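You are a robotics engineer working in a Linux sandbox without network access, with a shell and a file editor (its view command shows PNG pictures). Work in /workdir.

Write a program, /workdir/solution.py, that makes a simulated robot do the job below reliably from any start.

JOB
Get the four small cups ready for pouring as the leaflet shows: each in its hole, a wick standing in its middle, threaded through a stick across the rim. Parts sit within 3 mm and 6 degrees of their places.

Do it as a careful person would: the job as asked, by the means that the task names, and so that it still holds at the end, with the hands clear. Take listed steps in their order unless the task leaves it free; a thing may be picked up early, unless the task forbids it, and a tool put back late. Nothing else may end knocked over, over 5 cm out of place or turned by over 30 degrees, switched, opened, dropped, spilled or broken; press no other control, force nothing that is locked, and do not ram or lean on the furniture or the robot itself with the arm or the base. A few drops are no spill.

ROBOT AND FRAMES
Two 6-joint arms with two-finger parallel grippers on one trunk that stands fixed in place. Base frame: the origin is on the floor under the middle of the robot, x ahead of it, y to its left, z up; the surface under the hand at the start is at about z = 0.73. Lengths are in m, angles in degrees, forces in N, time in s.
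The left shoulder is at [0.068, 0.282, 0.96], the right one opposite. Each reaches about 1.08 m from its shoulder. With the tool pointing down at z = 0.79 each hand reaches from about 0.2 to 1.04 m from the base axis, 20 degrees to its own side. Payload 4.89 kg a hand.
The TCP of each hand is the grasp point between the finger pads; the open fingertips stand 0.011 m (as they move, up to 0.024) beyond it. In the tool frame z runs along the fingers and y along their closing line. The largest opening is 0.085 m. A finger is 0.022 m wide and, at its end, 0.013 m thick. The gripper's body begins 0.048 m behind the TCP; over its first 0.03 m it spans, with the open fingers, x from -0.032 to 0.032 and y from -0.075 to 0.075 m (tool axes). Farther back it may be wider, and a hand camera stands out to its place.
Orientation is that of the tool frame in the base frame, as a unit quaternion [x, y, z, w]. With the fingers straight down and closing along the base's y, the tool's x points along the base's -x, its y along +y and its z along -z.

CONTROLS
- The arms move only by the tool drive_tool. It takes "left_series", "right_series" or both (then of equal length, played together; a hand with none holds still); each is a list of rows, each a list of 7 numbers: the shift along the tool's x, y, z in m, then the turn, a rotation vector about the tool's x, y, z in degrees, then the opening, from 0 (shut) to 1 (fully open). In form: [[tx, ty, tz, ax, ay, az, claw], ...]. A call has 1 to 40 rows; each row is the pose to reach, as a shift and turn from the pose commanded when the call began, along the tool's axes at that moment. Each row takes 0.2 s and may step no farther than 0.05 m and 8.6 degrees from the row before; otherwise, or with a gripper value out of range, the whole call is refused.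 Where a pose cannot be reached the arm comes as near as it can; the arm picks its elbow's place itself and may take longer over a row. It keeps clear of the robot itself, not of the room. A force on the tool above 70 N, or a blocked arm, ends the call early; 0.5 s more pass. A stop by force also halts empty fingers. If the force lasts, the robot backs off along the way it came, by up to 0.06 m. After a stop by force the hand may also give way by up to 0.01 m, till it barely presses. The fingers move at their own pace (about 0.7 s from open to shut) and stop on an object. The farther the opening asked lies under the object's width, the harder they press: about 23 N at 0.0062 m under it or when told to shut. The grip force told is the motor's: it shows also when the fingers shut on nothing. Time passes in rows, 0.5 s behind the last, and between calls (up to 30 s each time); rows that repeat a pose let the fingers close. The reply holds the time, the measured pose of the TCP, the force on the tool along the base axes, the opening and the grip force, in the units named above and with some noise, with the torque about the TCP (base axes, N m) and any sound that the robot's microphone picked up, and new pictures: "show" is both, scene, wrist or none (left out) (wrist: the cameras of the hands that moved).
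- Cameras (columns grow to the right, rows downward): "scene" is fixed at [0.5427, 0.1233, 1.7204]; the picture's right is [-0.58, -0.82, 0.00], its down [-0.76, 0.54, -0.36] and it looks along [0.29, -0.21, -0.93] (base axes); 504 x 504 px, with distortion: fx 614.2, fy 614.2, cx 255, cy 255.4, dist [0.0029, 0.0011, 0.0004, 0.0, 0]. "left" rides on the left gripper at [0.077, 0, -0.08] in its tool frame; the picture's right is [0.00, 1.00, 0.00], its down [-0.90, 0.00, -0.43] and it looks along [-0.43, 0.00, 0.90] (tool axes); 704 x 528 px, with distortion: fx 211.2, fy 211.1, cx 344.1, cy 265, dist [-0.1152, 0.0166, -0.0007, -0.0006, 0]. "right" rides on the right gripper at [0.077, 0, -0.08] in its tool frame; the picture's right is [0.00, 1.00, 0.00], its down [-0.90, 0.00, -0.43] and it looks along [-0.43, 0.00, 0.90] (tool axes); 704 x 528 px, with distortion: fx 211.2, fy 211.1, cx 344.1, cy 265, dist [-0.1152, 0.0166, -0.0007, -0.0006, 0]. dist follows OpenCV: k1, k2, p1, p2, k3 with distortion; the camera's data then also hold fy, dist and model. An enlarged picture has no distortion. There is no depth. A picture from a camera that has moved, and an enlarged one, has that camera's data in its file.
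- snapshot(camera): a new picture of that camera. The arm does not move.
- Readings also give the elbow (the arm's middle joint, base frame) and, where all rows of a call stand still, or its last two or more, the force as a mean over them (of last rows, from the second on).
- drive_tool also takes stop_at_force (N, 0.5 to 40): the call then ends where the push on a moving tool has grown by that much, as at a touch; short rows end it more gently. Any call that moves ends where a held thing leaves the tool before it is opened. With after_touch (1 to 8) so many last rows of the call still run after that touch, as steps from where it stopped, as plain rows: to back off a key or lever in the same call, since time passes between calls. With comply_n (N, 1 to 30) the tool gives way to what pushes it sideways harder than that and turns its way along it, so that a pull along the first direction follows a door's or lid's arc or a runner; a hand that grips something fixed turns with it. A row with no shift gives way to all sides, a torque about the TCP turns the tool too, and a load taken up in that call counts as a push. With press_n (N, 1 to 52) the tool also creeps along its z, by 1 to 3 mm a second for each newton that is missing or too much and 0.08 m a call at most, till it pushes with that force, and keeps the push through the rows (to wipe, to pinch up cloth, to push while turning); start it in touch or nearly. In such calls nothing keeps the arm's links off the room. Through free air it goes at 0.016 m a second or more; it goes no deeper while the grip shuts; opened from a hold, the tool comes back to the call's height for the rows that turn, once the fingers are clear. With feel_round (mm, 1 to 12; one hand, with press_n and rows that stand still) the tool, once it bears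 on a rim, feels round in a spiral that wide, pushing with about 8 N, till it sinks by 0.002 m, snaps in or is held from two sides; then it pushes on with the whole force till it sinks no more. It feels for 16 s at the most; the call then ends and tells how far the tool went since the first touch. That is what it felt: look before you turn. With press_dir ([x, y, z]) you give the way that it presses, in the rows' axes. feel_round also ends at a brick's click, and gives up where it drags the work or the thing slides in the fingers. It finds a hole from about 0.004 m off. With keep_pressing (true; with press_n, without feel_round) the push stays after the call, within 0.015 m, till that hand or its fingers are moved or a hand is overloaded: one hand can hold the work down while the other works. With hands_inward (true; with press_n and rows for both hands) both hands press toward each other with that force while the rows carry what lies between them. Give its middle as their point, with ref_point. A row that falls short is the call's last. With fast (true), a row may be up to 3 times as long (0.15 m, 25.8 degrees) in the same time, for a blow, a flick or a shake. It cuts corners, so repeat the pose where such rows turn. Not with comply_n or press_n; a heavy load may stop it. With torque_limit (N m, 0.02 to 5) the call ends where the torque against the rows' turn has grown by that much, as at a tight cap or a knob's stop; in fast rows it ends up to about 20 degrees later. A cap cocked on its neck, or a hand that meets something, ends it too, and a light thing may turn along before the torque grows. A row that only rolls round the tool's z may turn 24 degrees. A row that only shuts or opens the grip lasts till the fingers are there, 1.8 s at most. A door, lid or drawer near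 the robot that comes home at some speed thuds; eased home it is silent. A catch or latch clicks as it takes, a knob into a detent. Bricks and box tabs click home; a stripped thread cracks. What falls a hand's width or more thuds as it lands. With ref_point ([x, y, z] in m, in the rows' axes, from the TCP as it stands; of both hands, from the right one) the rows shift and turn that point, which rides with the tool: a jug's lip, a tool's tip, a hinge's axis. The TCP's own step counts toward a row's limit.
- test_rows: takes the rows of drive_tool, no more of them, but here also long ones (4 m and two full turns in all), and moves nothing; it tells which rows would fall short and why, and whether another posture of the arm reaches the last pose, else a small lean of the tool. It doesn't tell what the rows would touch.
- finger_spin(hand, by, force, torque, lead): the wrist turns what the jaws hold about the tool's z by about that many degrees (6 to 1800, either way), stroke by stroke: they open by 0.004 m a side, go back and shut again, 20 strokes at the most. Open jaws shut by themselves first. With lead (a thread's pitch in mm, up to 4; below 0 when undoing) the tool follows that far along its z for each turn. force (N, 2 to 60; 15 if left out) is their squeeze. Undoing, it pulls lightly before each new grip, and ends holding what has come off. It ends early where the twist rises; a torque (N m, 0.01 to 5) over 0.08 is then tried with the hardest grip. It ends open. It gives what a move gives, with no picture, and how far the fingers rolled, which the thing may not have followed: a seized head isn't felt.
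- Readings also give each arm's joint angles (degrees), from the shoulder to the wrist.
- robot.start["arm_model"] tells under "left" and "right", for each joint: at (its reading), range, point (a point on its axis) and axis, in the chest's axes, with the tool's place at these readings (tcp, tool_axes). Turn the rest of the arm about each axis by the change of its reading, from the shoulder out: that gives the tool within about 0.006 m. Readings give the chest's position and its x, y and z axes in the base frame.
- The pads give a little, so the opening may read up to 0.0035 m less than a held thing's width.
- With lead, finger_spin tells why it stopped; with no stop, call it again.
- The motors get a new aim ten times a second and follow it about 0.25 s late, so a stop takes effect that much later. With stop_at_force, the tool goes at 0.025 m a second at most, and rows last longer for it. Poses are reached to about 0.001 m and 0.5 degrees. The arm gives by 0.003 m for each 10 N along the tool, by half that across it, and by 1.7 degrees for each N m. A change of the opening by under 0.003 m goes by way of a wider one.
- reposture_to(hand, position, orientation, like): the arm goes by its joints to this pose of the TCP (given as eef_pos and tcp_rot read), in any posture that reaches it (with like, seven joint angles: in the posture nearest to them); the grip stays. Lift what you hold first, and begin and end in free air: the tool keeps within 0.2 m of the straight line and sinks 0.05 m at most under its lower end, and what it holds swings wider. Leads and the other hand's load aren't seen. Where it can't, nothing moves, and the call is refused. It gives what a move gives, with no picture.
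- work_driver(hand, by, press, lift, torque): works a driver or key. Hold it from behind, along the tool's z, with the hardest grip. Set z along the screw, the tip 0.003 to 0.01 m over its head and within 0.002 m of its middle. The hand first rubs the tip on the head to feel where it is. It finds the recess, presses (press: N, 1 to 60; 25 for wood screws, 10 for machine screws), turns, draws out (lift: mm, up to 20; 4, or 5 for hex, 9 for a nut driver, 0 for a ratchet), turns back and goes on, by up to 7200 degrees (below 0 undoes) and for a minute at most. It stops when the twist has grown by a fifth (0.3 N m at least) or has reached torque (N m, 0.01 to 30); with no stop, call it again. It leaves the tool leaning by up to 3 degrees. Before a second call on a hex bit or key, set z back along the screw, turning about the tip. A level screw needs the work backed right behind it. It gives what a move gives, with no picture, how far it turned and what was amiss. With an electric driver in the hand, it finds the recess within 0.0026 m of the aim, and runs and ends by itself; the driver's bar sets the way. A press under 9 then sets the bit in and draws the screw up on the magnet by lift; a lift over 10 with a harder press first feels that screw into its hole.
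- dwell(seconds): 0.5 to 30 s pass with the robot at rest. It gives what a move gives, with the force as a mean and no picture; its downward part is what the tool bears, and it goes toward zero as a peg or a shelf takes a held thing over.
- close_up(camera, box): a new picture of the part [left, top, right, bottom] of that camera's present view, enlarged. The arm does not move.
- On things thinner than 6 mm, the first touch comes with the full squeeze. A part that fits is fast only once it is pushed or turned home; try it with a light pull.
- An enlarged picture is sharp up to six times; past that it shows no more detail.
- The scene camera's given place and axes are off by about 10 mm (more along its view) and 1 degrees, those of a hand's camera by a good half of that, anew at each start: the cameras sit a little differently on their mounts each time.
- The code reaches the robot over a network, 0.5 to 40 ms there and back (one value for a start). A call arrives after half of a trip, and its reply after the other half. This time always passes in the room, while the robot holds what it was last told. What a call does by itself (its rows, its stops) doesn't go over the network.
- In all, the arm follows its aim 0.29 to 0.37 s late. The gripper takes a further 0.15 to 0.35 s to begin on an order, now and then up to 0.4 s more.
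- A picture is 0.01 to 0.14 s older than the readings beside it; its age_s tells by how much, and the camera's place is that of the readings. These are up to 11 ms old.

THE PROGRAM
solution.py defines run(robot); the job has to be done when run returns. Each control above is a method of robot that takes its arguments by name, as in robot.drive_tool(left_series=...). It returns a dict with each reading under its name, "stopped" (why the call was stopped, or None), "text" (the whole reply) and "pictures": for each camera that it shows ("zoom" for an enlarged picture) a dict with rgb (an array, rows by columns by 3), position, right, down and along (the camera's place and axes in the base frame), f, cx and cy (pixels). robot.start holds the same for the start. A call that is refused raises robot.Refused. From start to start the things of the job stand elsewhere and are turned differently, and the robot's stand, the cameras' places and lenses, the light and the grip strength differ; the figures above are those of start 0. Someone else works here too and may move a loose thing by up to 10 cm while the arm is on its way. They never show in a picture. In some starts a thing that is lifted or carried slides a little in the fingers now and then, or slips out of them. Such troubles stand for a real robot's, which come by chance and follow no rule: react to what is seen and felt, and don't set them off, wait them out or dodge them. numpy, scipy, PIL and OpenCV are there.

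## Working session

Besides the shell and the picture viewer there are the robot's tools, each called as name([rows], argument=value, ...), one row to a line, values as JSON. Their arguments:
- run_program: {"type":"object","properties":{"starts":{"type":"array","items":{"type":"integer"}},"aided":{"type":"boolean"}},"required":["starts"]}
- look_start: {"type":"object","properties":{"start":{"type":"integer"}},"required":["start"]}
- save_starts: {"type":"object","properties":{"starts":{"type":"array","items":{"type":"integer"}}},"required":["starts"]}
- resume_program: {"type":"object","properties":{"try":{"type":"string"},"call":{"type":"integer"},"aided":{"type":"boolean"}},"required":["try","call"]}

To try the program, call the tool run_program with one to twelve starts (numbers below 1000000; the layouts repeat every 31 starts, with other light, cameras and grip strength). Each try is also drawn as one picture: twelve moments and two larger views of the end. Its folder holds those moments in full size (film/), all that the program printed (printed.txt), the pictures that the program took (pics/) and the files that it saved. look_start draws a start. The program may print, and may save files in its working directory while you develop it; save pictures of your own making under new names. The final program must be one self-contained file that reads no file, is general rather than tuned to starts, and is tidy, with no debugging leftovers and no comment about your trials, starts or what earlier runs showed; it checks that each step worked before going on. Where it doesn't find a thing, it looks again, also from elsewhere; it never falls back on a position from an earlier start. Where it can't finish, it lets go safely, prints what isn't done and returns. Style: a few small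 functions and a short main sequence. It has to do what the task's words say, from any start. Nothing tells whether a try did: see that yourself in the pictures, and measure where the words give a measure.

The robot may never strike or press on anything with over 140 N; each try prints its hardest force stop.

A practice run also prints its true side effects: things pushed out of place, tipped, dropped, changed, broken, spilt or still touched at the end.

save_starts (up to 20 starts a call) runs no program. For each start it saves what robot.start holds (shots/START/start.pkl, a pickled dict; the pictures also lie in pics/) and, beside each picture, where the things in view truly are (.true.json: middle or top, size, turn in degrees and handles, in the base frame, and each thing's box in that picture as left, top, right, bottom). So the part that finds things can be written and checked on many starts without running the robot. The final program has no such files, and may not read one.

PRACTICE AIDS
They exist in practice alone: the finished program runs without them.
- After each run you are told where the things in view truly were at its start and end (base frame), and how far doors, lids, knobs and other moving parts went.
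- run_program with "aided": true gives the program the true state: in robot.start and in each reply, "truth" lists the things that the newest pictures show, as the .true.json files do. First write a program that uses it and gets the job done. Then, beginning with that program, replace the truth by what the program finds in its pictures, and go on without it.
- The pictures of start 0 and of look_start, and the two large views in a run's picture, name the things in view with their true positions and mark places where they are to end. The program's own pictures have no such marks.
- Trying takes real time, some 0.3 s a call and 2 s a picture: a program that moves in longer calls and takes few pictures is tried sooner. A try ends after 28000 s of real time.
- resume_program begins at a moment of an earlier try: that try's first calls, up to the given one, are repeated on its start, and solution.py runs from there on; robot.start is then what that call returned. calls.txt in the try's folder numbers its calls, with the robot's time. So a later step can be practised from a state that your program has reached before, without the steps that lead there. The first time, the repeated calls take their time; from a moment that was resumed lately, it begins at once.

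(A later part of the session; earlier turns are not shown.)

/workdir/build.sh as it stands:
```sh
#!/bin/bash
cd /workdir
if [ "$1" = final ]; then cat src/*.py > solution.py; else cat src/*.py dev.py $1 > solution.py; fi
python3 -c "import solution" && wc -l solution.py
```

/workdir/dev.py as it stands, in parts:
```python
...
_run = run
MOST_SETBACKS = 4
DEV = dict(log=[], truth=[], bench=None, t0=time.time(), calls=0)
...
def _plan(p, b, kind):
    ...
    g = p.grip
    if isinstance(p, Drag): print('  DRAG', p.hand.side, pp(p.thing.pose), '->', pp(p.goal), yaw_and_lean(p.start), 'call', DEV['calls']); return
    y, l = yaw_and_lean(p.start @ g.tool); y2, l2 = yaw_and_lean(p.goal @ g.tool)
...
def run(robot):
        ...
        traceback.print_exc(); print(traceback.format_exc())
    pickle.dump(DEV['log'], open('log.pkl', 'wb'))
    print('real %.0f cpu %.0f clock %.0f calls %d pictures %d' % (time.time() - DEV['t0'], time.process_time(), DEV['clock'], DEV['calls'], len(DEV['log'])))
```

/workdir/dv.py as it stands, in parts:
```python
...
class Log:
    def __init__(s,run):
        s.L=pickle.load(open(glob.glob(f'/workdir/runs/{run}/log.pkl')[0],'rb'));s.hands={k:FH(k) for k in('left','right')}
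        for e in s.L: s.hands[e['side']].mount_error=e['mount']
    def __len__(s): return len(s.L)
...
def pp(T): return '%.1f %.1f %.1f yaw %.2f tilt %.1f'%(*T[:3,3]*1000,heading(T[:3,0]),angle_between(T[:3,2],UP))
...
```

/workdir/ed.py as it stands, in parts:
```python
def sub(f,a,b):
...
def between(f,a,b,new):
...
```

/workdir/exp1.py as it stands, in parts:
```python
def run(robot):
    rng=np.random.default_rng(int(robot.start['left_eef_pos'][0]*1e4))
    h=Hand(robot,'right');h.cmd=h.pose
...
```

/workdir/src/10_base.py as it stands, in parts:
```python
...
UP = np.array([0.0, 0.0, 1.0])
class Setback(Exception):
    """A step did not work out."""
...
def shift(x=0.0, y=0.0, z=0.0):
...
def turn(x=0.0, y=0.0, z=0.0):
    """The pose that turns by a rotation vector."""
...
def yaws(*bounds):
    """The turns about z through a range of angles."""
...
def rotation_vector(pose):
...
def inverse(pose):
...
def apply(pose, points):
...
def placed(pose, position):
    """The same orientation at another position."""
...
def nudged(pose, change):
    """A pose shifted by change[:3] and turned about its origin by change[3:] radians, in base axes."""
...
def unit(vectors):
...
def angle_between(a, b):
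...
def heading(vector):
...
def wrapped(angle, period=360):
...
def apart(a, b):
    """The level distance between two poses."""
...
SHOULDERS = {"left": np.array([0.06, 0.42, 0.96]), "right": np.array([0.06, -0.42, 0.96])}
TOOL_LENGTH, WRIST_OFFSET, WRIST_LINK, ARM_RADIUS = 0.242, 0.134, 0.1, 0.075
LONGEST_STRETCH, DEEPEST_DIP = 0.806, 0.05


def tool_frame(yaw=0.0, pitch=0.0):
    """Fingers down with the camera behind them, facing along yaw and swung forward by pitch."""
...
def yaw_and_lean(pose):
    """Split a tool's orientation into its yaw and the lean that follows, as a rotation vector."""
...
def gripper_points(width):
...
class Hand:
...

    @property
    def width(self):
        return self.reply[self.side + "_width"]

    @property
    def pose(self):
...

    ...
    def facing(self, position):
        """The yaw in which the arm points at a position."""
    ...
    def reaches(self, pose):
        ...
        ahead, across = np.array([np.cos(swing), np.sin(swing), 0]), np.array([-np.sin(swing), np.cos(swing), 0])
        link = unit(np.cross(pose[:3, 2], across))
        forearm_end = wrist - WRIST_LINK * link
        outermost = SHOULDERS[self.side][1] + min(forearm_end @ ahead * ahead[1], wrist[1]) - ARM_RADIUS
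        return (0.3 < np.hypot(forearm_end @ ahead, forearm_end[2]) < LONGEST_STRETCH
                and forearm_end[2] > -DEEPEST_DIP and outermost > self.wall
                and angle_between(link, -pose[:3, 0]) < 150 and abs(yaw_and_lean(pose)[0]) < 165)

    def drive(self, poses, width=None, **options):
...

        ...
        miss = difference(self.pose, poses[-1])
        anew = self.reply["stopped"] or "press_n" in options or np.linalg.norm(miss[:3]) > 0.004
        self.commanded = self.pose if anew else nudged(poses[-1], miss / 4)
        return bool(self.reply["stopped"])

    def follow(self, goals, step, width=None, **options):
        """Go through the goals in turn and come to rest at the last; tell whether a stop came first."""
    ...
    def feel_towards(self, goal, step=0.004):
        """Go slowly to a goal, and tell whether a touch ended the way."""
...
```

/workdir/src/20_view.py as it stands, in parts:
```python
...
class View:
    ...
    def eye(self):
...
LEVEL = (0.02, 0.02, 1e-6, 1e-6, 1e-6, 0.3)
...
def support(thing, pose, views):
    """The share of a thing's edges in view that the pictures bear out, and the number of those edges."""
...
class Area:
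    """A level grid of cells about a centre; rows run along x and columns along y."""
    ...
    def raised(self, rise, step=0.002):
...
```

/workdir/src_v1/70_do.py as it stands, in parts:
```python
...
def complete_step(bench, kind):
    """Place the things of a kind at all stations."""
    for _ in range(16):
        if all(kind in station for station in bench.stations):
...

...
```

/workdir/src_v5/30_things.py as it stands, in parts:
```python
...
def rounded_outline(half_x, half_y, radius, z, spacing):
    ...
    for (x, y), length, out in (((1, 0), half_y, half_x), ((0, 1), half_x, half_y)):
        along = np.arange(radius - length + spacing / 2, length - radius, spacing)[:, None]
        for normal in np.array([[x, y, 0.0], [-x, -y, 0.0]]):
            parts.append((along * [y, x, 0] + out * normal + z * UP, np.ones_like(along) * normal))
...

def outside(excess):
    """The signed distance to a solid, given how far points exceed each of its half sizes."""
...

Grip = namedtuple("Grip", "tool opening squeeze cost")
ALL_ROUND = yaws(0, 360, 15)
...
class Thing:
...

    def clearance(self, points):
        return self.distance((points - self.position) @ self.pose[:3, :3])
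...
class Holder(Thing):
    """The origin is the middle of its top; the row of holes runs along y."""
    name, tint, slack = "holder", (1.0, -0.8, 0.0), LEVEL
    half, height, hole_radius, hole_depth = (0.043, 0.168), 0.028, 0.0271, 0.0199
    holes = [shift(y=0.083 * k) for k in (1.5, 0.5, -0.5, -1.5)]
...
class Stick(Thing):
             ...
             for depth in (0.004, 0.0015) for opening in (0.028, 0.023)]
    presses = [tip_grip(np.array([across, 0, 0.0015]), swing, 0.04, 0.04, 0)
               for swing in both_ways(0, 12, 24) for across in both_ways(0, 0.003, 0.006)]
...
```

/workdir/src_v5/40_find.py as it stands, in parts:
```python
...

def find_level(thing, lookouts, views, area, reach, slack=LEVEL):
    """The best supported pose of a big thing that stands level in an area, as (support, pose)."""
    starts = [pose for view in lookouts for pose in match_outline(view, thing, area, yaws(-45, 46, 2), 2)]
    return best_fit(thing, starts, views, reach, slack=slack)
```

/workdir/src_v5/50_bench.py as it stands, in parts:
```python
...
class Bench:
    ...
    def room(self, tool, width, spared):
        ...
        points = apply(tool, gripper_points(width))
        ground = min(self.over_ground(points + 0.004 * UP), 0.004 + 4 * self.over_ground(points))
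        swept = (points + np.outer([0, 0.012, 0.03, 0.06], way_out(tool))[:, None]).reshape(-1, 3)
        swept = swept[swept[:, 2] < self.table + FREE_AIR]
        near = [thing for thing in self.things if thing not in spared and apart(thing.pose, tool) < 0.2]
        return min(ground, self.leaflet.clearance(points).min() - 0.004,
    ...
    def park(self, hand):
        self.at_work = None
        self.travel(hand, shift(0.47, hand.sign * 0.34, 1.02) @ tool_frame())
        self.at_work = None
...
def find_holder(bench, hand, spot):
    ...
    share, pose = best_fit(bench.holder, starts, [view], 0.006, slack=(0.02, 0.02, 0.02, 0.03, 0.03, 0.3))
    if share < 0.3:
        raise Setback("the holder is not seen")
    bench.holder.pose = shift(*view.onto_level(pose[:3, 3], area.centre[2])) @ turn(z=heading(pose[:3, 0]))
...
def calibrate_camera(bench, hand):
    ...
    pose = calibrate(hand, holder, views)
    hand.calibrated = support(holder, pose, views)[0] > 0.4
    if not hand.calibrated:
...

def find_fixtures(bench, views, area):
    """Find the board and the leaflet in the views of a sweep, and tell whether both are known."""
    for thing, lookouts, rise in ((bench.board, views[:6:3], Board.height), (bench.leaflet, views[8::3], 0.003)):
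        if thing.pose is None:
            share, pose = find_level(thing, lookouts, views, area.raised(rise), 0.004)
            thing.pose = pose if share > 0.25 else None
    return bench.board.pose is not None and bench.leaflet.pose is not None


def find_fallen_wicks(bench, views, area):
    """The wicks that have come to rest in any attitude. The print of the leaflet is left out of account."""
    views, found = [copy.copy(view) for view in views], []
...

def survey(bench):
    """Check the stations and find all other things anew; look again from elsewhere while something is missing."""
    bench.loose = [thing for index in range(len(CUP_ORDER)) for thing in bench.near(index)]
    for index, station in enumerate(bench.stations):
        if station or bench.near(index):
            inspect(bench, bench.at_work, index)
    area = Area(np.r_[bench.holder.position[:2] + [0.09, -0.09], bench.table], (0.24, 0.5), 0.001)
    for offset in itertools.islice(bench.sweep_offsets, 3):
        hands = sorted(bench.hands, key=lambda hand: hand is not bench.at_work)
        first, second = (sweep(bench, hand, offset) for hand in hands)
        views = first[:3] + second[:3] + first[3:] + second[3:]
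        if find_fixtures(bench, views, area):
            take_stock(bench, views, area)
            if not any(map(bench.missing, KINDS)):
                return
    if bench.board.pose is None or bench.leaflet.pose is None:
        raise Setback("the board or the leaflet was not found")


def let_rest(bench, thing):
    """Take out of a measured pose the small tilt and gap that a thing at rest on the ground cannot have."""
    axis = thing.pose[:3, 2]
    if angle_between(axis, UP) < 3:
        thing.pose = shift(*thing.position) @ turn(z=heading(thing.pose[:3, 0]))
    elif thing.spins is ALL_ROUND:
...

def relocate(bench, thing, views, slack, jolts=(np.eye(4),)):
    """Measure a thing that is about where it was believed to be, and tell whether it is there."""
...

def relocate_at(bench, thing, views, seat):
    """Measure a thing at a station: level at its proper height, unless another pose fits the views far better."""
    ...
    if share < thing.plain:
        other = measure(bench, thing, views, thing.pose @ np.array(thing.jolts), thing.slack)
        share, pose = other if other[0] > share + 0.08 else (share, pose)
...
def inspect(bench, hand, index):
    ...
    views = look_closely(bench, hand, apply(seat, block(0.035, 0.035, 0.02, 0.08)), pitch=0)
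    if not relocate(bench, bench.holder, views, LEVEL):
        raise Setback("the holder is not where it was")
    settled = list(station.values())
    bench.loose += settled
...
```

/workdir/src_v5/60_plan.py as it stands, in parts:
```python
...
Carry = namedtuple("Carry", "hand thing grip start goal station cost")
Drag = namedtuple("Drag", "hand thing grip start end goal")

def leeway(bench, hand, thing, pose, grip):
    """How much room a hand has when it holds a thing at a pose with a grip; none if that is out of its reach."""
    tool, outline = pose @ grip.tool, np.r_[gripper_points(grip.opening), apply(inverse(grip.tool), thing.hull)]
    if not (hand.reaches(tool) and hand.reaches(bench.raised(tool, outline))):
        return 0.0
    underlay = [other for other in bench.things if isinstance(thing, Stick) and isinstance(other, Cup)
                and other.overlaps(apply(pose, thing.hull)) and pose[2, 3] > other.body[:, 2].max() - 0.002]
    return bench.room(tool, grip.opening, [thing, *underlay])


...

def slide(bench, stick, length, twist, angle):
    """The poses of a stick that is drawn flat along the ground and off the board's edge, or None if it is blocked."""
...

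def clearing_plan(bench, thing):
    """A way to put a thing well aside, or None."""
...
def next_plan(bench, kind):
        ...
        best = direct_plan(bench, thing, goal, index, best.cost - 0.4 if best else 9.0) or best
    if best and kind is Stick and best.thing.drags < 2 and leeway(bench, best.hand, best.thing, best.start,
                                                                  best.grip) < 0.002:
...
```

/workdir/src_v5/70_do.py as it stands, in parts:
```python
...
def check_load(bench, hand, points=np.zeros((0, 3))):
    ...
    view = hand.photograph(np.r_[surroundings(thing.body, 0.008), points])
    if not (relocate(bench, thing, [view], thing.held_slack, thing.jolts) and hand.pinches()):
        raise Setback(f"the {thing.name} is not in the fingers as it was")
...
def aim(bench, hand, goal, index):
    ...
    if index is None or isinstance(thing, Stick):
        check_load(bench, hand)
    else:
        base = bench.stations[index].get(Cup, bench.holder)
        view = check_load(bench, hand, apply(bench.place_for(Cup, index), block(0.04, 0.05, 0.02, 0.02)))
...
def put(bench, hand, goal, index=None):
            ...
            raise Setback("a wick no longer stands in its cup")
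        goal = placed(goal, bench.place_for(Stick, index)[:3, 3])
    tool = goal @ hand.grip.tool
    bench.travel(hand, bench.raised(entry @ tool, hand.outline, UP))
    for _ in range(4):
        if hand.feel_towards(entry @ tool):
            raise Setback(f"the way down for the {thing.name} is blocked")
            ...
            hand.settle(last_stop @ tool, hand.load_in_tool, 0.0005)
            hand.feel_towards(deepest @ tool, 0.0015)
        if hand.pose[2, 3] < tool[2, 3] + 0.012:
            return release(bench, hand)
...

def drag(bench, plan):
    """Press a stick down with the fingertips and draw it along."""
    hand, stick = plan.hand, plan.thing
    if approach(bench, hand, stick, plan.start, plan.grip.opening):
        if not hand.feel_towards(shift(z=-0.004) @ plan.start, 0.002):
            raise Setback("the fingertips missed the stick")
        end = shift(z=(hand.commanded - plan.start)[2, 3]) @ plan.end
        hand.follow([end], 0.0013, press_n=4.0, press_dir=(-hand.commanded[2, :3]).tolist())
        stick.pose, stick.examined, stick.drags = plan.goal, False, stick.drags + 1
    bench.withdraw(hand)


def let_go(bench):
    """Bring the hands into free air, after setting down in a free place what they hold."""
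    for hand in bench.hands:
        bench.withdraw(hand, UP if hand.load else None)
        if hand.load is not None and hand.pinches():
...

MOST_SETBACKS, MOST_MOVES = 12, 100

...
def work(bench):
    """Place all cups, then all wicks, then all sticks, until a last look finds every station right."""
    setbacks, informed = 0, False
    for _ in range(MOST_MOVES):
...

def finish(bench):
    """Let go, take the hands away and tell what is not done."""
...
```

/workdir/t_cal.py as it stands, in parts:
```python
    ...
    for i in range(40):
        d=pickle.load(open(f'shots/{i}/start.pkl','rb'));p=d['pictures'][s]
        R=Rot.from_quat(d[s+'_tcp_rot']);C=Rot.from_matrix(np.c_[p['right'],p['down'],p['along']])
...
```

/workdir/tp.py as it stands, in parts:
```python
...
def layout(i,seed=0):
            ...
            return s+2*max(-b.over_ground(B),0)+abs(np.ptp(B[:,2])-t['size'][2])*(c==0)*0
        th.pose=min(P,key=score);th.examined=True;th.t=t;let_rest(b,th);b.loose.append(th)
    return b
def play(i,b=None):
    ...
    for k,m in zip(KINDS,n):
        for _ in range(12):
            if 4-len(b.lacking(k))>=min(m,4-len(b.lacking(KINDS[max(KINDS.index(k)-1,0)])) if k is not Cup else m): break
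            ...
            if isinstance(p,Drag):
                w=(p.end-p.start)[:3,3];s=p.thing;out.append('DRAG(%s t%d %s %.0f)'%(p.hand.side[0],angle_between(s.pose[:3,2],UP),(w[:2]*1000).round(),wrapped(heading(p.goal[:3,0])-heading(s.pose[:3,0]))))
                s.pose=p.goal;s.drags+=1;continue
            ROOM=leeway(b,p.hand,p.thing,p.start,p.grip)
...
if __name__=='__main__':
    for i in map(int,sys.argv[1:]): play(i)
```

```bash
cd /workdir && python3 - <<'E'
from ed import *
# arms
sub('1','''LONGEST_STRETCH, DEEPEST_DIP = 0.806, 0.05
''','''LONGEST_STRETCH, DEEPEST_DIP = 0.806, 0.05
PARKING, ARMS_APART = np.array([0.38, 0.38, 1.02]), 0.26
''')
sub('1','''        return (0.3 < np.hypot(forearm_end @ ahead, forearm_end[2]) < LONGEST_STRETCH
                and forearm_end[2] > -DEEPEST_DIP and outermost > self.wall
''','''        other_hand = PARKING * [1, -self.sign, 1] - SHOULDERS[self.side]
        return (0.3 < np.hypot(forearm_end @ ahead, forearm_end[2]) < LONGEST_STRETCH
                and forearm_end[2] > -DEEPEST_DIP and outermost > self.wall
                and all(np.hypot(*(joint - other_hand)[:2]) > ARMS_APART for joint in (wrist, forearm_end))
''')
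sub('1','''        anew = self.reply["stopped"] or "press_n" in options or np.linalg.norm(miss[:3]) > 0.004
''','''        fell_short = np.linalg.norm(miss[:3]) > 0.004 or "out of reach" in self.reply["text"]
        anew = self.reply["stopped"] or "press_n" in options or fell_short
''')
sub('5','shift(0.47, hand.sign * 0.34, 1.02) @ tool_frame()','shift(*PARKING * [1, hand.sign, 1]) @ tool_frame()')
# symmetric outlines
sub('3','''        along = np.arange(radius - length + spacing / 2, length - radius, spacing)[:, None]
''','''        count = round(2 * (length - radius) / spacing)
        along = (np.arange(count)[:, None] - (count - 1) / 2) * spacing
''')
sub('3','''    name, tint, slack = "holder", (1.0, -0.8, 0.0), LEVEL
''','''    name, tint, slack, doubtful = "holder", (1.0, -0.8, 0.0), LEVEL, 0.3
''')
# fixtures
sub('4','''    """The best supported pose of a big thing that stands level in an area, as (support, pose)."""
    starts = [pose for view in lookouts for pose in match_outline(view, thing, area, yaws(-45, 46, 2), 2)]
    return best_fit(thing, starts, views, reach, slack=slack)
''','''    """The best supported pose of a big thing that stands level in an area, as (support, pose)."""
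    starts = [pose for view in lookouts for pose in match_outline(view, thing, area, yaws(-45, 46, 2), 2)]
    return best_fit(thing, starts + [thing.pose] * (thing.pose is not None), views, 0.004, slack=LEVEL)
''')
sub('4','def find_level(thing, lookouts, views, area, reach, slack=LEVEL):','def find_level(thing, lookouts, views, area):')
between('5','def find_fixtures','def find_fallen_wicks','''def find_fixtures(bench, views, area):
    """Find the holder, the board and the leaflet anew in the views of a sweep, and tell whether all are known."""
    for thing, lookouts, rise in ((bench.holder, views[:6:3], Board.height + Holder.height),
                                  (bench.board, views[:6:3], Board.height), (bench.leaflet, views[8::3], 0.003)):
        share, pose = find_level(thing, lookouts, views, area.raised(rise))
        if share > 0.25 and (thing.pose is None or apart(pose, thing.pose) > 0.002):
            thing.pose = pose
    return bench.board.pose is not None and bench.leaflet.pose is not None


''')
between('5','def survey','def let_rest','''def survey(bench):
    """Check the stations and find all other things anew; look again from elsewhere while something is missing."""
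    stations = range(len(CUP_ORDER))
    bench.loose = [thing for index in stations for thing in bench.near(index)]
    for index in stations:
        if bench.stations[index] or bench.near(index):
            inspect(bench, bench.at_work, index)
    area = Area(np.r_[bench.holder.position[:2] + [0.09, -0.09], bench.table], (0.24, 0.5), 0.001)
    for offset in itertools.islice(bench.sweep_offsets, 3):
        hands = sorted(bench.hands, key=lambda hand: hand is not bench.at_work)
        first, second = (sweep(bench, hand, offset) for hand in hands)
        views = first[:3] + second[:3] + first[3:] + second[3:]
        if find_fixtures(bench, views, area):
            take_stock(bench, views, area)
            if not any(map(bench.missing, KINDS)):
                break
    if bench.board.pose is None or bench.leaflet.pose is None:
        raise Setback("the board or the leaflet was not found")
    for index in stations:
        if not all(thing.examined for thing in bench.near(index)):
            inspect(bench, bench.at_work, index)


''')
sub('5','''    if not relocate(bench, bench.holder, views, LEVEL):
        raise Setback("the holder is not where it was")
    settled''','''    relocate(bench, bench.holder, views, LEVEL)
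    settled''')
sub('5','hand.calibrated = support(holder, pose, views)[0] > 0.4','hand.calibrated = support(holder, pose, views)[0] > 0.35')
sub('5','''    if share < 0.3:
        raise Setback("the holder is not seen")''','''    if share < 0.25:
        raise Setback("the holder is not seen")''')
# drags
sub('6','Drag = namedtuple("Drag", "hand thing grip start end goal")','Drag = namedtuple("Drag", "hand thing grip start end way")')
between('6','def slide','def clearing_plan','''def slide(bench, stick, length, angle):
    """The poses of a stick that is drawn flat along the ground and off the board's edge, or None if it is blocked."""
    level = min(bench.table, bench.board.position[2], key=lambda z: abs(z - stick.body[:, 2].min()))
    flat = shift(*stick.position[:2], level + Stick.thickness / 2) @ turn(z=heading(stick.pose[:3, 0]))
    poses = [flat @ shift(*part * turn(z=angle)[:3, 0]) for part in np.linspace(0, length, 9)]
    overlaps = [np.sum(bench.board.clearance(apply(pose, Stick.hull) + 0.001 * UP) < 0) for pose in poses]
    if (overlaps[-3] or np.any(np.diff(overlaps) > 0) or not all(is_free(bench, stick, at, 0.002) for at in poses[2:])
            or poses[-1][0, 3] < min(flat[0, 3], bench.board.position[0] - Board.half[0] - 0.03)):
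        return None
    return [shift(z=Board.height * (overlap > 0)) @ pose for pose, overlap in zip(poses, overlaps)]


def drag_plan(bench, stick):
    """A way to draw a stick aside under the fingertips to where it lies flat and can be gripped, or None.

    A stick lags behind the fingers, so they go farther than it has to.
    """
    easy_grips = [grip for grip in stick.grips if grip.cost < 3][::2]
    for motion in itertools.product((0.016, 0.032, 0.06, 0.09), (90, -90, 45, -45, 135, -135, 0, 180, 15, -15, 165, -165)):
        way = slide(bench, stick, *motion)
        if way and any(leeway(bench, hand, stick, way[-3] @ spin, grip) > 0.003
                       for grip, hand, spin in itertools.product(easy_grips, bench.hands, stick.spins)):
            for press, hand, spin in itertools.product(stick.presses, bench.hands[::-1], stick.spins):
                tools = [pose @ spin @ turn(z=90) @ press.tool for pose in way]
                if abs(yaw_and_lean(tools[0])[0] - hand.facing(stick.position)) < 100 and all(
                        hand.reaches(tool) and bench.room(tool, press.opening, [stick]) > 0.0015 for tool in tools):
                    start = shift(z=(way[-1] - way[0])[2, 3]) @ tools[0]
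                    return Drag(hand, stick, press, start, tools[-1], way)
    return None


''')
sub('6','best.thing.drags < 2','best.thing.drags < 4')
between('7','def drag(','def let_go','''def drag(bench, plan):
    """Press a stick down with the fingertips, draw it along, and see how far it has come."""
    hand, stick = plan.hand, plan.thing
    if not approach(bench, hand, stick, plan.start, plan.grip.opening):
        return
    if not hand.feel_towards(shift(z=-0.004) @ plan.start, 0.002):
        raise Setback("the fingertips missed the stick")
    end = shift(z=(hand.commanded - plan.start)[2, 3]) @ plan.end
    hand.follow([end], 0.0013, press_n=4.0, press_dir=(-hand.commanded[2, :3]).tolist())
    bench.withdraw(hand)
    stick.drags += 1
    offsets = [at[:3, 3] - plan.way[0][:3, 3] for at in plan.way[::2]]
    examine(bench, hand, stick, plan.way + [shift(*offset[:2]) @ stick.pose for offset in offsets])


''')
between('5','def relocate(','def relocate_at','''def relocate(bench, thing, views, slack, starts=None):
    """Measure a thing that is about where it was, or at one of some other poses, and tell whether it is there."""
    share, pose = measure(bench, thing, views, [thing.pose] if starts is None else starts, slack)
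    if share > thing.doubtful:
        thing.pose = pose
    return share > thing.doubtful


def examine(bench, hand, thing, starts=None):
    """Measure a loose thing from near by."""
    points = np.concatenate([apply(pose, thing.hull) for pose in starts or [thing.pose]])
    if not relocate(bench, thing, look_closely(bench, hand, points), thing.slack, starts or thing.jolted):
        raise Setback(f"the {thing.name} is not where it was")
    let_rest(bench, thing)
    thing.examined = True


''')
sub('5','other = measure(bench, thing, views, thing.pose @ np.array(thing.jolts), thing.slack)','other = measure(bench, thing, views, thing.jolted, thing.slack)')
sub('7','thing.held_slack, thing.jolts)','thing.held_slack, thing.jolted)')
sub('3','''    def clearance(self, points):''','''    @property
    def jolted(self):
        return [self.pose @ jolt for jolt in self.jolts]

    def clearance(self, points):''')
# centring of a threaded stick
sub('7','''            hand.feel_towards(deepest @ tool, 0.0015)
''','''            hand.feel_towards(deepest @ centring @ tool, 0.0015)
''')
sub('7','''    check_load(bench, hand)
    if isinstance(thing, Stick) and index is not None:''','''    check_load(bench, hand)
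    centring = np.eye(4)
    if isinstance(thing, Stick) and index is not None:''')
sub('7','''        goal = placed(goal, bench.place_for(Stick, index)[:3, 3])
    tool = goal @ hand.grip.tool
    bench.travel''','''        goal = placed(goal, bench.place_for(Stick, index)[:3, 3])
        inward = (bench.place_for(Cup, index) - goal)[:2, 3]
        centring = shift(*unit(inward) * min(np.linalg.norm(inward), 0.0008))
    tool = goal @ hand.grip.tool
    bench.travel''')
# limits
sub('7','MOST_SETBACKS, MOST_MOVES = 12, 100','MOST_SETBACKS_IN_A_ROW, MOST_MOVES = 10, 250')
between('7','    setbacks, informed = 0, False','def finish','''    setbacks, most_settled, informed = 0, 0, False
    for _ in range(MOST_MOVES):
        try:
            if not informed:
                let_go(bench)
                survey(bench)
                informed = True
            if not bench.lacking(Stick) and not all(inspect(bench, bench.at_work, k) for k in range(len(CUP_ORDER))):
                raise Setback("a thing is gone from its station")
            kind = next((kind for kind in KINDS if bench.lacking(kind)), None)
            if kind is None:
                return
            if sum(map(len, bench.stations)) > most_settled:
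                setbacks, most_settled = 0, sum(map(len, bench.stations))
            advance(bench, kind)
        except Setback as setback:
            setbacks, informed = setbacks + 1, False
            if setbacks > MOST_SETBACKS_IN_A_ROW:
                raise
            print(f"Looking again: {setback}.")
    raise Setback("too many moves were needed")


''')
sub('dev.py','MOST_SETBACKS = 4','MOST_SETBACKS_IN_A_ROW = 4')
sub('dev.py',"'->', pp(p.goal), yaw_and_lean(p.start)","'->', pp(p.way[-1]), yaw_and_lean(p.start)")
sub('dev.py',"    pickle.dump(DEV['log'], open('log.pkl', 'wb'))","    for k in range(0, len(DEV['log']), 60): pickle.dump(DEV['log'][k:k + 60], open('log%d.pkl' % (k // 60 + 100), 'wb'))")
sub('dv.py',"s.L=pickle.load(open(glob.glob(f'/workdir/runs/{run}/log.pkl')[0],'rb'))","s.L=[e for f in sorted(glob.glob(f'/workdir/runs/{run}/log*.pkl')) for e in pickle.load(open(f,'rb'))]")
sub('tp.py',"""                w=(p.end-p.start)[:3,3];s=p.thing;out.append('DRAG(%s t%d %s %.0f)'%(p.hand.side[0],angle_between(s.pose[:3,2],UP),(w[:2]*1000).round(),wrapped(heading(p.goal[:3,0])-heading(s.pose[:3,0]))))
                s.pose=p.goal;s.drags+=1;continue""","""                w=(p.end-p.start)[:3,3];s=p.thing;out.append('DRAG(%s t%d %s)'%(p.hand.side[0],angle_between(s.pose[:3,2],UP),(w[:2]*1000).round()))
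                d=(inverse(p.way[0])@p.way[-1])[:3,3]*[.45,.75,0]
                s.pose=placed(p.way[0]@shift(*d),np.r_[(p.way[0]@shift(*d))[:2,3],p.way[-1][2,3]]);s.drags+=1;continue""")
sub('tp.py',"""        th.pose=min(P,key=score);""","""        R=np.random.RandomState(seed*100+len(b.loose));N=(seed>0)*R.uniform(-1,1,3)
        th.pose=nudged(min(P,key=score),np.r_[N[:2]*0.001,0,0,0,N[2]*0.015]);""")
sub('tp.py',"for _ in range(12):","for _ in range(16):")
sub('tp.py',"    for i in map(int,sys.argv[1:]): play(i)","    for a in sys.argv[1:]: i,s=map(int,(a+'/0').split('/')[:2]);play(i,layout(i,s))")
E
./build.sh && (python3 tp.py 0 1 4 7 8 11 11/1 11/2 > o1.txt 2>&1 & python3 tp.py 18 19 20 29 30 30/1 26 > o2.txt 2>&1; wait); cat o1.txt o2.txt | sort -n | sed 's/ [CW][lr][0-3]:[0-9.]*//g'
```

```text
1787 solution.py
0 [4, 4, 4] 8s Sr0:2.4/4.0 Sr1:3.0/4.0 Sr2:3.1/3.9 DRAG(r t33 [  0. -32.]) Sr3:1.5/3.6
1 [4, 4, 4] 21s Sr0:1.8/4.7 Sr1:1.2/13.1 Sr2:1.7/4.0 DRAG(r t0 [ -1. -32.]) Sr3:1.4/4.0
4 [4, 4, 4] 3s Sl0:1.8/4.2 Sr1:1.7/3.9 Sr2:2.4/3.4 DRAG(r t37 [16. -0.]) Sr3:3.5/4.0
7 [4, 4, 4] 4s Sr0:1.7/3.5 Sr1:2.5/4.0 DRAG(r t0 [15. -4.]) Sr2:1.9/4.0 Sr3:2.6/3.3
8 [4, 4, 4] 11s Sr0:1.3/9.0 Sr1:3.2/3.4 Sr2:4.1/2.2 DRAG(r t18 [31. -9.]) Sr3:2.2/4.0
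11 [4, 4, 4] 10s Sr0:2.0/3.1 Sr1:1.9/4.1 Sr2:2.2/4.0 NONE(['958.9 -249.9 731.5 yaw -84.16 tilt 0.0'])
11 [4, 4, 4] 12s Sr0:1.9/3.3 Sr1:1.9/4.0 Sr2:2.2/4.0 NONE(['957.2 -250.3 731.5 yaw -84.38 tilt 0.0'])
11 [4, 4, 4] 13s Sr0:2.0/2.9 Sr1:1.9/4.4 Sr2:2.2/4.0 NONE(['958.0 -250.0 731.5 yaw -85.00 tilt 0.0'])
18 [4, 4, 4] 48s Sr0:2.1/4.0 Sr1:1.5/4.0 SrREL(840.0 -220.0 740.5 yaw 30.00 tilt 0.0):2.5/4.0 Sr2:1.5/3.9 Sr3:3.3/2.6
19 [4, 4, 4] 40s Sr0:1.6/4.0 Sr1:1.7/3.0 Sr2:1.6/4.0 DRAG(r t0 [-32.  -1.]) DRAG(r t0 [-11. -12.]) Sr3:3.2/4.0
20 [4, 4, 4] 46s Sr0:1.8/4.0 Sr1:1.8/4.0 Sr2:1.9/5.7 DRAG(r t0 [-90.  -5.]) DRAG(r t0 [-11. -12.]) DRAG(r t0 [-12.  11.]) Sr3:3.2/4.0
26 [4, 4, 4] 9s Sr0:2.0/4.3 Sr1:2.6/4.0 Sr2:3.4/4.0 Sr3:4.6/4.0
29 [4, 4, 4] 2s Sr0:2.2/3.4 Sr1:2.5/3.2 Sr2:2.6/4.0 DRAG(r t32 [ 13. -10.]) Sr3:1.7/4.0
30 [4, 4, 4] 81s Sr0:2.6/4.9 Sr1:2.7/4.7 Sr2:2.4/5.0 DRAG(r t0 [-58.  17.]) DRAG(r t0 [-31.   9.]) Sl3:4.3/2.9
30 [4, 4, 4] 88s Sr0:2.5/3.9 Sr1:2.7/4.6 Sr2:2.4/5.0 DRAG(r t0 [-58.  16.]) DRAG(r t0 [-31.   8.]) Sl3:3.8/3.2
```

```bash
cd /workdir && python3 - <<'E'
from ed import *
sub('3','''    presses = [tip_grip(''','''    grips += [grip._replace(tool=shift(z=0.001) @ turn(x=roll) @ grip.tool, cost=grip.cost + 1.5)
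              for grip in grips[2::4] + grips[3::4] for roll in (3, -3)]
    presses = [tip_grip(''')
E
cat > t25.py <<'E'
from tp import *
b=layout(11);s=[t for t in b.loose if isinstance(t,Stick) and abs(t.position[0]-.958)<.003][0]
b.loose=[s];h=b.hands[1];P=s.pose
for dx in (0,.004,.008,.012,.016,.02):
  for dy in (0,-.02,-.04):
    pose=shift(dx,dy)@P;best=[]
    for g in s.grips:
        for spin in s.spins:
            tool=pose@spin@g.tool
            if not h.reaches(tool): continue
            room=b.room(tool,g.opening,[s])
            if room>0.0008:
                out=np.r_[gripper_points(g.opening), apply(inverse(g.tool), s.hull)]
                best.append((h.reaches(b.raised(tool,out)),h.reaches(shift(z=0.05)@tool),round(room*1000,1),round(g.cost,1),abs(tool[2,1])>0.01))
    print(dx,dy,len(best),'full',sorted([x[2:] for x in best if x[0]],reverse=True)[:2],'half',sorted([x[2:] for x in best if x[1]],reverse=True)[:2])
E
python3 t25.py | sed 's/np.float64//g; s/np.True_/R/g; s/np.False_/-/g'
```

```text
0 0 0 full [] half []
0 -0.02 0 full [] half []
0 -0.04 0 full [] half []
0.004 0 22 full [((1.6), 4.0, R), ((1.6), 4.0, R)] half [((1.6), 4.0, R), ((1.6), 4.0, R)]
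0.004 -0.02 24 full [((1.6), 4.0, R), ((1.6), 4.0, R)] half [((1.6), 4.0, R), ((1.6), 4.0, R)]
0.004 -0.04 26 full [((1.6), 4.0, R), ((1.6), 4.0, R)] half [((1.9), 2.5, -), ((1.9), 2.5, -)]
0.008 0 108 full [((3.9), 5.2, R), ((3.9), 5.2, R)] half [((3.9), 5.2, R), ((3.9), 5.2, R)]
0.008 -0.02 124 full [((3.9), 5.2, R), ((3.9), 5.2, R)] half [((3.9), 5.2, R), ((3.9), 5.2, R)]
0.008 -0.04 190 full [((3.9), 4.8, R), ((3.9), 4.8, R)] half [((3.9), 5.2, R), ((3.9), 5.2, R)]
0.012 0 160 full [((3.9), 3.6, R), ((3.9), 3.6, R)] half [((3.9), 5.2, R), ((3.9), 5.2, R)]
0.012 -0.02 196 full [((3.9), 4.4, R), ((3.9), 4.4, R)] half [((3.9), 4.8, R), ((3.9), 4.8, R)]
0.012 -0.04 230 full [((3.9), 4.4, R), ((3.9), 4.4, R)] half [((3.9), 4.8, R), ((3.9), 4.8, R)]
0.016 0 100 full [] half [((3.9), 4.4, R), ((3.9), 4.4, R)]
0.016 -0.02 160 full [] half [((3.9), 4.4, R), ((3.9), 4.4, R)]
0.016 -0.04 216 full [] half [((3.9), 4.5, R), ((3.9), 4.5, R)]
0.02 0 0 full [] half []
0.02 -0.02 58 full [] half []
0.02 -0.04 134 full [] half []
```

```bash
cd /workdir && cat > x_reach.py <<'E'


def _run(robot):
    bench = Bench(robot); hand = bench.hands[1]
    def stretch(pose):
        wrist = pose[:3, 3] - TOOL_LENGTH * pose[:3, 2] - SHOULDERS['right']
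        swing = np.arctan2(wrist[1], wrist[0]) - np.arcsin(min(1.0, WRIST_OFFSET / np.hypot(*wrist[:2])))
        ahead, across = np.array([np.cos(swing), np.sin(swing), 0]), np.array([-np.sin(swing), np.cos(swing), 0])
        end = wrist - WRIST_LINK * unit(np.cross(pose[:3, 2], across))
        return np.hypot(end @ ahead, end[2])
    print(robot.start['arm_model']['right'])
    for y, z, yaw, pitch in ((-0.28, 0.75, 90, 0), (-0.28, 0.87, 90, 0), (-0.1, 0.75, 0, 20)):
        for x in np.arange(0.93, 1.1, 0.003):
            pose = shift(x, y, z) @ tool_frame(yaw, pitch)
            if not 0.8 < stretch(pose) < 0.826: continue
            step = inverse(hand.pose) @ pose
            r = robot.test_rows(right_series=[np.r_[step[:3, 3], rotation_vector(step), 1].tolist()])
            print(y, z, '%.3f %.4f' % (x, stretch(pose)), r['text'][:170].replace('\n', ' '))
    for h in bench.hands: bench.park(h); print(h.reply[h.side + '_elbow'], h.reply[h.side + '_joint angles'], h.pose[:3, 3])
    DEV['clock'] = 0
E
./build.sh x_reach.py
```

```text
1809 solution.py
```

run_program(starts=[11], aided=true)

```text
start 11: the program ran to its end; ended at 6 s after 29 calls; force stops 0; side effects: none; picture: runs/024_start11/film.png
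truly, at the start (base frame, m): small paper cup middle [0.895, -0.146, 0.77], turned 0.0 degrees; long wick middle [0.77, 0.145, 0.784], turned 0.0 degrees; drilled craft stick middle [0.711, -0.371, 0.737], turned 49.0 degrees; small paper cup middle [0.895, 0.02, 0.77], turned 40.0 degrees; long wick middle [0.813, 0.097, 0.784], turned 0.0 degrees; drilled craft stick middle [0.958, -0.25, 0.732], turned -85.0 degrees; small paper cup middle [0.895, -0.229, 0.77], turned 80.0 degrees; long wick middle [0.856, 0.145, 0.784], turned 0.0 degrees; drilled craft stick middle [0.711, -0.437, 0.732], turned -104.0 degrees; small paper cup middle [0.895, -0.063, 0.77], turned 120.0 degrees; long wick middle [0.899, 0.097, 0.784], turned 0.0 degrees; drilled craft stick middle [0.999, -0.391, 0.732], turned -169.0 degrees; polka dot cup holder middle [0.787, -0.105, 0.753], turned -90.0 degrees; cup board middle [0.835, -0.12, 0.74], turned -90.0 degrees
truly, at the end (base frame, m): small paper cup middle [0.895, -0.146, 0.77], turned 0.0 degrees; long wick middle [0.77, 0.145, 0.784], turned 0.0 degrees; drilled craft stick middle [0.711, -0.371, 0.737], turned 49.0 degrees; small paper cup middle [0.895, 0.02, 0.77], turned 40.0 degrees; long wick middle [0.813, 0.097, 0.784], turned 0.0 degrees; drilled craft stick middle [0.958, -0.25, 0.732], turned -85.0 degrees; small paper cup middle [0.895, -0.229, 0.77], turned 80.0 degrees; long wick middle [0.856, 0.145, 0.784], turned 0.0 degrees; drilled craft stick middle [0.711, -0.437, 0.732], turned -104.0 degrees; small paper cup middle [0.895, -0.063, 0.77], turned 120.0 degrees; long wick middle [0.899, 0.097, 0.784], turned 0.0 degrees; drilled craft stick middle [0.999, -0.391, 0.732], turned -169.0 degrees
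0.0, 0.0, 0.0], [0.1302, 0.9915, 0.0], [-0.1302, -0.9915, 0.0], [-0.9915, 0.1302, -0.0017], [0.0014, -0.0031, -1.0]], 'slides': [False, False, False, False, False, False, False], 'tcp': [0.6227, -0.3594, 0.0846], 'tool_axes': [[-1.0, -0.0006, -0.0014], [-0.0006, 1.0, -0.0031], [0.0014, -0.0031, -1.0]]}
-0.28 0.75 0.960 0.8016 every row is in reach
-0.28 0.75 0.963 0.8045 every row is in reach
-0.28 0.75 0.966 0.8075 every row is in reach
-0.28 0.75 0.969 0.8105 every row is in reach
-0.28 0.75 0.972 0.8135 every row is in reach
-0.28 0.75 0.975 0.8165 every row is in reach
-0.28 0.75 0.978 0.8195 every row is in reach
-0.28 0.75 0.981 0.8225 right hand would fall short: row 1 (row 1: joint 3 at its end (1 is at the shoulder); short by 0.005 m and 1.0 degrees; no clear posture reaches the last pose from here; 
-0.28 0.75 0.984 0.8255 right hand would fall short: row 1 (row 1: joint 3 at its end (1 is at the shoulder); short by 0.009 m and 2.0 degrees; no clear posture reaches the last pose from here; 
-0.28 0.87 0.945 0.8005 every row is in reach
-0.28 0.87 0.948 0.8034 every row is in reach
-0.28 0.87 0.951 0.8064 every row is in reach
-0.28 0.87 0.954 0.8093 every row is in reach
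-0.28 0.87 0.957 0.8123 every row is in reach
-0.28 0.87 0.960 0.8152 every row is in reach
-0.28 0.87 0.963 0.8182 every row is in reach
-0.28 0.87 0.966 0.8211 every row is in reach
-0.28 0.87 0.969 0.8240 right hand would fall short: row 1 (row 1: joint 3 at its end (1 is at the shoulder); short by 0.007 m and 1.0 degrees; no clear posture reaches the last pose from here; 
-0.1 0.75 0.990 0.8016 every row is in reach
-0.1 0.75 0.993 0.8045 every row is in reach
-0.1 0.75 0.996 0.8073 every row is in reach
-0.1 0.75 0.999 0.8101 every row is in reach
-0.1 0.75 1.002 0.8130 every row is in reach
-0.1 0.75 1.005 0.8158 every row is in reach
-0.1 0.75 1.008 0.8187 every row is in reach
-0.1 0.75 1.011 0.8215 right hand would fall short: row 1 (row 1: joint 3 at its end (1 is at the shoulder); short by 0.005 m and 0.0 degrees; no clear posture reaches the last pose from here; 
-0.1 0.75 1.014 0.8244 right hand would fall short: row 1 (row 1: joint 3 at its end (1 is at the shoulder); short by 0.008 m and 0.0 degrees; no clear posture reaches the last pose from here)
[-0.1203, 0.3564, 1.3407] [-17.3, -26.7, 0.0, 128.2, 101.5, 90.0, -17.3] [0.4 0.4 1. ]
[-0.1183, -0.3577, 1.3392] [-17.5, -26.6, 0.0, 128.1, 101.4, 89.9, -17.5] [ 0.4 -0.4  1. ]
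real 12 cpu 1 clock 0 calls 2 pictures 0
```

```bash
cd /workdir && python3 - <<'E'
from ed import *
import pickle,numpy as np
S=[pickle.load(open(f'shots/{i}/start.pkl','rb')) for i in range(40)]
print({str(s['chest position']) for s in S}, {s['left_eef_pos'][2] for s in S}.__len__())
sub('1','0.806, 0.05','0.811, 0.05')
sub('6','easy_grips = [grip for grip in stick.grips if grip.cost < 3][::2]','easy_grips = [grip for grip in stick.grips if grip.cost < 3.5][::3]')
sub('6','''    for motion in itertools.product((0.016, 0.032, 0.06, 0.09), (90, -90, 45, -45, 135, -135, 0, 180, 15, -15, 165, -165)):
''','''    for motion in itertools.product((0.013, 0.03, 0.06, 0.09), both_ways(90) + both_ways(45, 135) + both_ways(0, 15, 165, 180)):
''')
E
(python3 tp.py 0 1 4 7 8 11 11/1 11/2 11/3 26 > o1.txt 2>&1 & python3 tp.py 18 19 20 29 30  > o2.txt 2>&1; wait); cat o1.txt o2.txt | sort -n | sed 's/ [CW][lr][0-3]:[0-9.]*//g'
```

```text
{'[-0.0, 0.0, 0.9599]', '[-0.0001, 0.0, 0.9601]', '[0.0001, -0.0001, 0.9601]', '[0.0, 0.0, 0.96]', '[0.0001, -0.0, 0.9601]', '[0.0002, -0.0001, 0.9602]', '[0.0002, 0.0, 0.9601]', '[0.0, 0.0001, 0.9599]', '[-0.0, -0.0001, 0.9601]', '[-0.0, -0.0001, 0.9598]', '[0.0001, 0.0001, 0.96]', '[0.0, 0.0003, 0.9598]', '[0.0, -0.0, 0.9599]', '[-0.0001, -0.0, 0.9602]', '[-0.0, -0.0001, 0.96]', '[-0.0001, 0.0, 0.9599]', '[0.0001, 0.0, 0.9599]', '[-0.0, 0.0, 0.96]', '[-0.0001, 0.0001, 0.9599]', '[0.0001, 0.0, 0.96]', '[-0.0003, -0.0, 0.9601]', '[0.0001, 0.0001, 0.9599]', '[0.0001, -0.0001, 0.96]', '[0.0, -0.0001, 0.96]', '[-0.0001, -0.0, 0.9599]', '[0.0, -0.0001, 0.9599]', '[-0.0, 0.0001, 0.96]', '[-0.0001, -0.0, 0.96]', '[0.0, 0.0001, 0.9601]', '[0.0, -0.0, 0.96]'} 38
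0 [4, 4, 4] 8s Sr0:2.4/4.0 Sr1:3.0/4.0 Sr2:3.1/3.9 DRAG(r t33 [  0. -30.]) Sr3:1.9/2.5
1 [4, 4, 4] 26s Sr0:1.8/4.7 Sr1:1.2/13.1 Sr2:1.7/4.0 DRAG(r t0 [ -0. -13.]) Sr3:3.6/2.9
4 [4, 4, 4] 2s Sl0:1.8/4.2 Sr1:1.7/3.9 Sr2:2.4/3.4 DRAG(r t37 [13. -0.]) Sr3:2.7/4.0
7 [4, 4, 4] 4s Sr0:1.7/3.5 Sr1:2.5/4.0 DRAG(r t0 [12. -4.]) Sr2:1.9/4.0 Sr3:2.0/4.2
8 [4, 4, 4] 7s Sr0:1.3/9.0 Sr1:3.2/3.4 Sr2:3.9/4.5 Sr3:3.9/2.6
11 [4, 4, 4] 22s Sr0:2.0/3.1 Sr1:1.9/4.1 Sr2:2.2/4.0 DRAG(r t0 [13.  1.]) Sr3:4.3/2.5
11 [4, 4, 4] 30s Sr0:2.0/2.9 Sr1:1.9/4.4 Sr2:2.2/4.0 DRAG(r t0 [13.  1.]) DRAG(r t0 [  1. -13.]) Sr3:4.4/2.3
11 [4, 4, 4] 30s Sr0:2.1/4.0 Sr1:1.8/5.0 Sr2:2.2/4.0 DRAG(r t0 [13.  1.]) DRAG(r t0 [10. -8.]) Sr3:5.2/3.4
11 [4, 4, 4] 31s Sr0:1.9/3.3 Sr1:1.9/4.0 Sr2:2.2/4.0 DRAG(r t0 [13.  1.]) DRAG(r t0 [  1. -13.]) Sr3:4.7/2.5
18 [4, 4, 4] 87s Sr0:2.1/4.0 Sr1:1.5/4.0 SrREL(840.0 -220.0 740.5 yaw 30.00 tilt 0.0):2.5/4.0 Sr2:1.5/3.9 Sr3:3.3/2.6
19 [4, 4, 4] 58s Sr0:1.6/4.0 Sr1:1.7/3.0 Sr2:1.6/4.0 DRAG(r t0 [-30.  -1.]) DRAG(r t0 [-10.   9.]) Sr3:3.2/4.0
20 [4, 4, 4] 78s Sr0:1.8/4.0 Sr1:1.8/4.0 Sr2:1.9/5.7 DRAG(r t0 [-90.  -5.]) DRAG(r t0 [-10.   9.]) DRAG(r t0 [ -9. -10.]) Sr3:3.3/3.2
26 [4, 4, 4] 9s Sr0:2.0/4.3 Sr1:2.6/4.0 Sr2:3.4/4.0 Sr3:3.4/4.0
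29 [4, 4, 4] 4s Sr0:2.2/3.4 Sr1:2.5/3.2 Sr2:2.6/4.0 DRAG(r t32 [10. -8.]) Sr3:1.7/4.0
30 [4, 4, 4] 133s Sr0:2.6/4.9 Sr1:2.7/4.7 Sr2:2.4/5.0 DRAG(r t0 [-58.  17.]) DRAG(r t0 [-29.   8.]) Sl3:4.5/3.5
```

```bash
cd /workdir && cat > t26.py <<'E'
from tp import *
import cProfile,pstats
cProfile.run('play(20)','/tmp/p')
pstats.Stats('/tmp/p').sort_stats('cumtime').print_stats(22)
print(len(gripper_points(0.023)))
E
python3 t26.py | cut -c1-150 | tail -32
```

```text
         13810100 function calls (13808421 primitive calls) in 72.730 seconds

   Ordered by: cumulative time
   List reduced from 265 to 22 due to restriction <22>

   ncalls  tottime  percall  cumtime  percall filename:lineno(function)
        1    0.000    0.000   72.753   72.753 {built-in method builtins.exec}
        1    0.000    0.000   72.752   72.752 <string>:1(<module>)
        1    0.001    0.001   72.752   72.752 /workdir/tp.py:27(play)
       15    0.002    0.000   72.005    4.800 src:1457(next_plan)
    30582    0.800    0.000   64.731    0.002 src:1317(leeway)
        2    0.000    0.000   44.413   22.207 {built-in method builtins.next}
     7064    2.508    0.000   40.611    0.006 src:1022(room)
     7729    0.432    0.000   38.855    0.005 src:1327(stance)
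    47333    2.558    0.000   36.000    0.001 src:626(clearance)
        3    0.002    0.001   32.853   10.951 src:1414(drag_plan)
       26    0.013    0.000   31.821    1.224 {built-in method builtins.any}
    14886    0.183    0.000   31.808    0.002 src:1422(<genexpr>)
        4    0.000    0.000   30.996    7.749 src:1471(<genexpr>)
       33    0.043    0.001   25.622    0.776 src:1342(direct_plan)
    29092    0.104    0.000   21.519    0.001 src:1030(<genexpr>)
    87321    2.713    0.000   20.979    0.000 src:563(outside)
   452592   17.605    0.000   17.605    0.000 {method 'reduce' of 'numpy.ufunc' objects}
    37935    3.142    0.000   16.087    0.000 src:213(reaches)
    63723    3.534    0.000   15.540    0.000 src:568(box_distance)
    23598    2.938    0.000   15.034    0.001 src:572(cone_distance)
        4    0.000    0.000   13.417    3.354 src:1470(<genexpr>)
        2    0.000    0.000   13.417    6.709 src:1387(relay_plan)


1108
```

```bash
cd /workdir && python3 - <<'E'
from ed import *
between('3','def outside(','Grip = namedtuple','''def outside(*excesses):
    """The signed distance to a solid, given how far points exceed each of its half sizes."""
    beyond = np.sqrt(sum(np.maximum(excess, 0) ** 2 for excess in excesses))
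    return beyond + np.minimum(functools.reduce(np.maximum, excesses), 0)


def box_distance(points, half_x, half_y, low, high):
    x, y, z = points.T
    return outside(np.abs(x) - half_x, np.abs(y) - half_y, np.maximum(low - z, z - high))


def cone_distance(points, low_radius, high_radius, height):
    x, y, z = points.T
    radius = low_radius + (high_radius - low_radius) * np.clip(z / height, 0, 1)
    return outside(np.sqrt(x ** 2 + y ** 2) - radius, np.maximum(-z, z - height))


''')
sub('5','''        ground = min(self.over_ground(points + 0.004 * UP), 0.004 + 4 * self.over_ground(points))
''','''        ground = min(self.over_ground(points + 0.004 * UP), 0.004 + 4 * self.over_ground(points))
        if ground <= 0:
            return ground
''')
sub('6','''    tool, outline = pose @ grip.tool, np.r_[gripper_points(grip.opening), apply(inverse(grip.tool), thing.hull)]
    if not (hand.reaches(tool) and hand.reaches(bench.raised(tool, outline))):
        return 0.0
    underlay = [other for other in bench.things if isinstance(thing, Stick) and isinstance(other, Cup)
                and other.overlaps(apply(pose, thing.hull)) and pose[2, 3] > other.body[:, 2].max() - 0.002]
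    return bench.room(tool, grip.opening, [thing, *underlay])
''','''    tool = pose @ grip.tool
    if not hand.reaches(tool):
        return 0.0
    underlay = [other for other in bench.things if isinstance(thing, Stick) and isinstance(other, Cup)
                and pose[2, 3] > other.body[:, 2].max() - 0.002 and other.overlaps(apply(pose, thing.hull))]
    room = bench.room(tool, grip.opening, [thing, *underlay])
    outline = np.r_[gripper_points(grip.opening), apply(inverse(grip.tool), thing.hull)]
    return room if room > 0 and hand.reaches(bench.raised(tool, outline)) else 0.0
''')
sub('1','''        link = unit(np.cross(pose[:3, 2], across))
''','''        link = unit(pose[2, 2] * -ahead + pose[:3, 2] @ ahead * UP)
''')
sub('1','''        ahead, across = np.array([np.cos(swing), np.sin(swing), 0]), np.array([-np.sin(swing), np.cos(swing), 0])
''','''        ahead = np.array([np.cos(swing), np.sin(swing), 0])
''')
E
python3 - <<'E'
import numpy as np
z=np.random.randn(3);s=.7;a=np.array([np.cos(s),np.sin(s),0]);c=np.array([-np.sin(s),np.cos(s),0])
print(np.cross(z,c), z[2]*-a+z@a*np.array([0,0,1]))
E
python3 t26.py | cut -c1-150 | tail -32 | head -22; python3 tp.py 20
```

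```text
[ 0.14467103  0.12185472 -0.11221747] [ 0.14467103  0.12185472 -0.11221747]

         5659837 function calls (5658156 primitive calls) in 18.081 seconds

   Ordered by: cumulative time
   List reduced from 265 to 22 due to restriction <22>

   ncalls  tottime  percall  cumtime  percall filename:lineno(function)
        1    0.000    0.000   18.095   18.095 {built-in method builtins.exec}
        1    0.000    0.000   18.095   18.095 <string>:1(<module>)
        1    0.001    0.001   18.095   18.095 /workdir/tp.py:27(play)
       15    0.001    0.000   17.396    1.160 src:1464(next_plan)
    30582    0.332    0.000   12.235    0.000 src:1322(leeway)
     7729    0.278    0.000   11.116    0.001 src:1334(stance)
        2    0.000    0.000    9.257    4.628 {built-in method builtins.next}
       33    0.025    0.001    7.605    0.230 src:1349(direct_plan)
        3    0.002    0.001    6.077    2.026 src:1421(drag_plan)
    23649    0.525    0.000    5.778    0.000 src:122(yaw_and_lean)
        4    0.000    0.000    5.631    1.408 src:1478(<genexpr>)
       26    0.007    0.000    5.531    0.213 {built-in method builtins.any}
    14886    0.073    0.000    5.524    0.000 src:1429(<genexpr>)
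     7352    0.208    0.000    5.380    0.001 src:1025(room)
    30781    1.612    0.000    5.217    0.000 src:213(reaches)
20 [4, 4, 4] 20s Cr3:0.6 Cl2:0.9 Cr1:0.6 Cr0:0.9 Wr3:0.9 Wl2:1.0 Wl1:0.5 Wl0:0.9 Sr0:1.8/4.0 Sr1:1.8/4.0 Sr2:1.9/5.7 DRAG(r t0 [-90.  -5.]) DRAG(r t0 [-10.   9.]) DRAG(r t0 [ -9. -10.]) Sr3:3.3/3.2
```

```bash
cd /workdir && ./build.sh
```

```text
1796 solution.py
```

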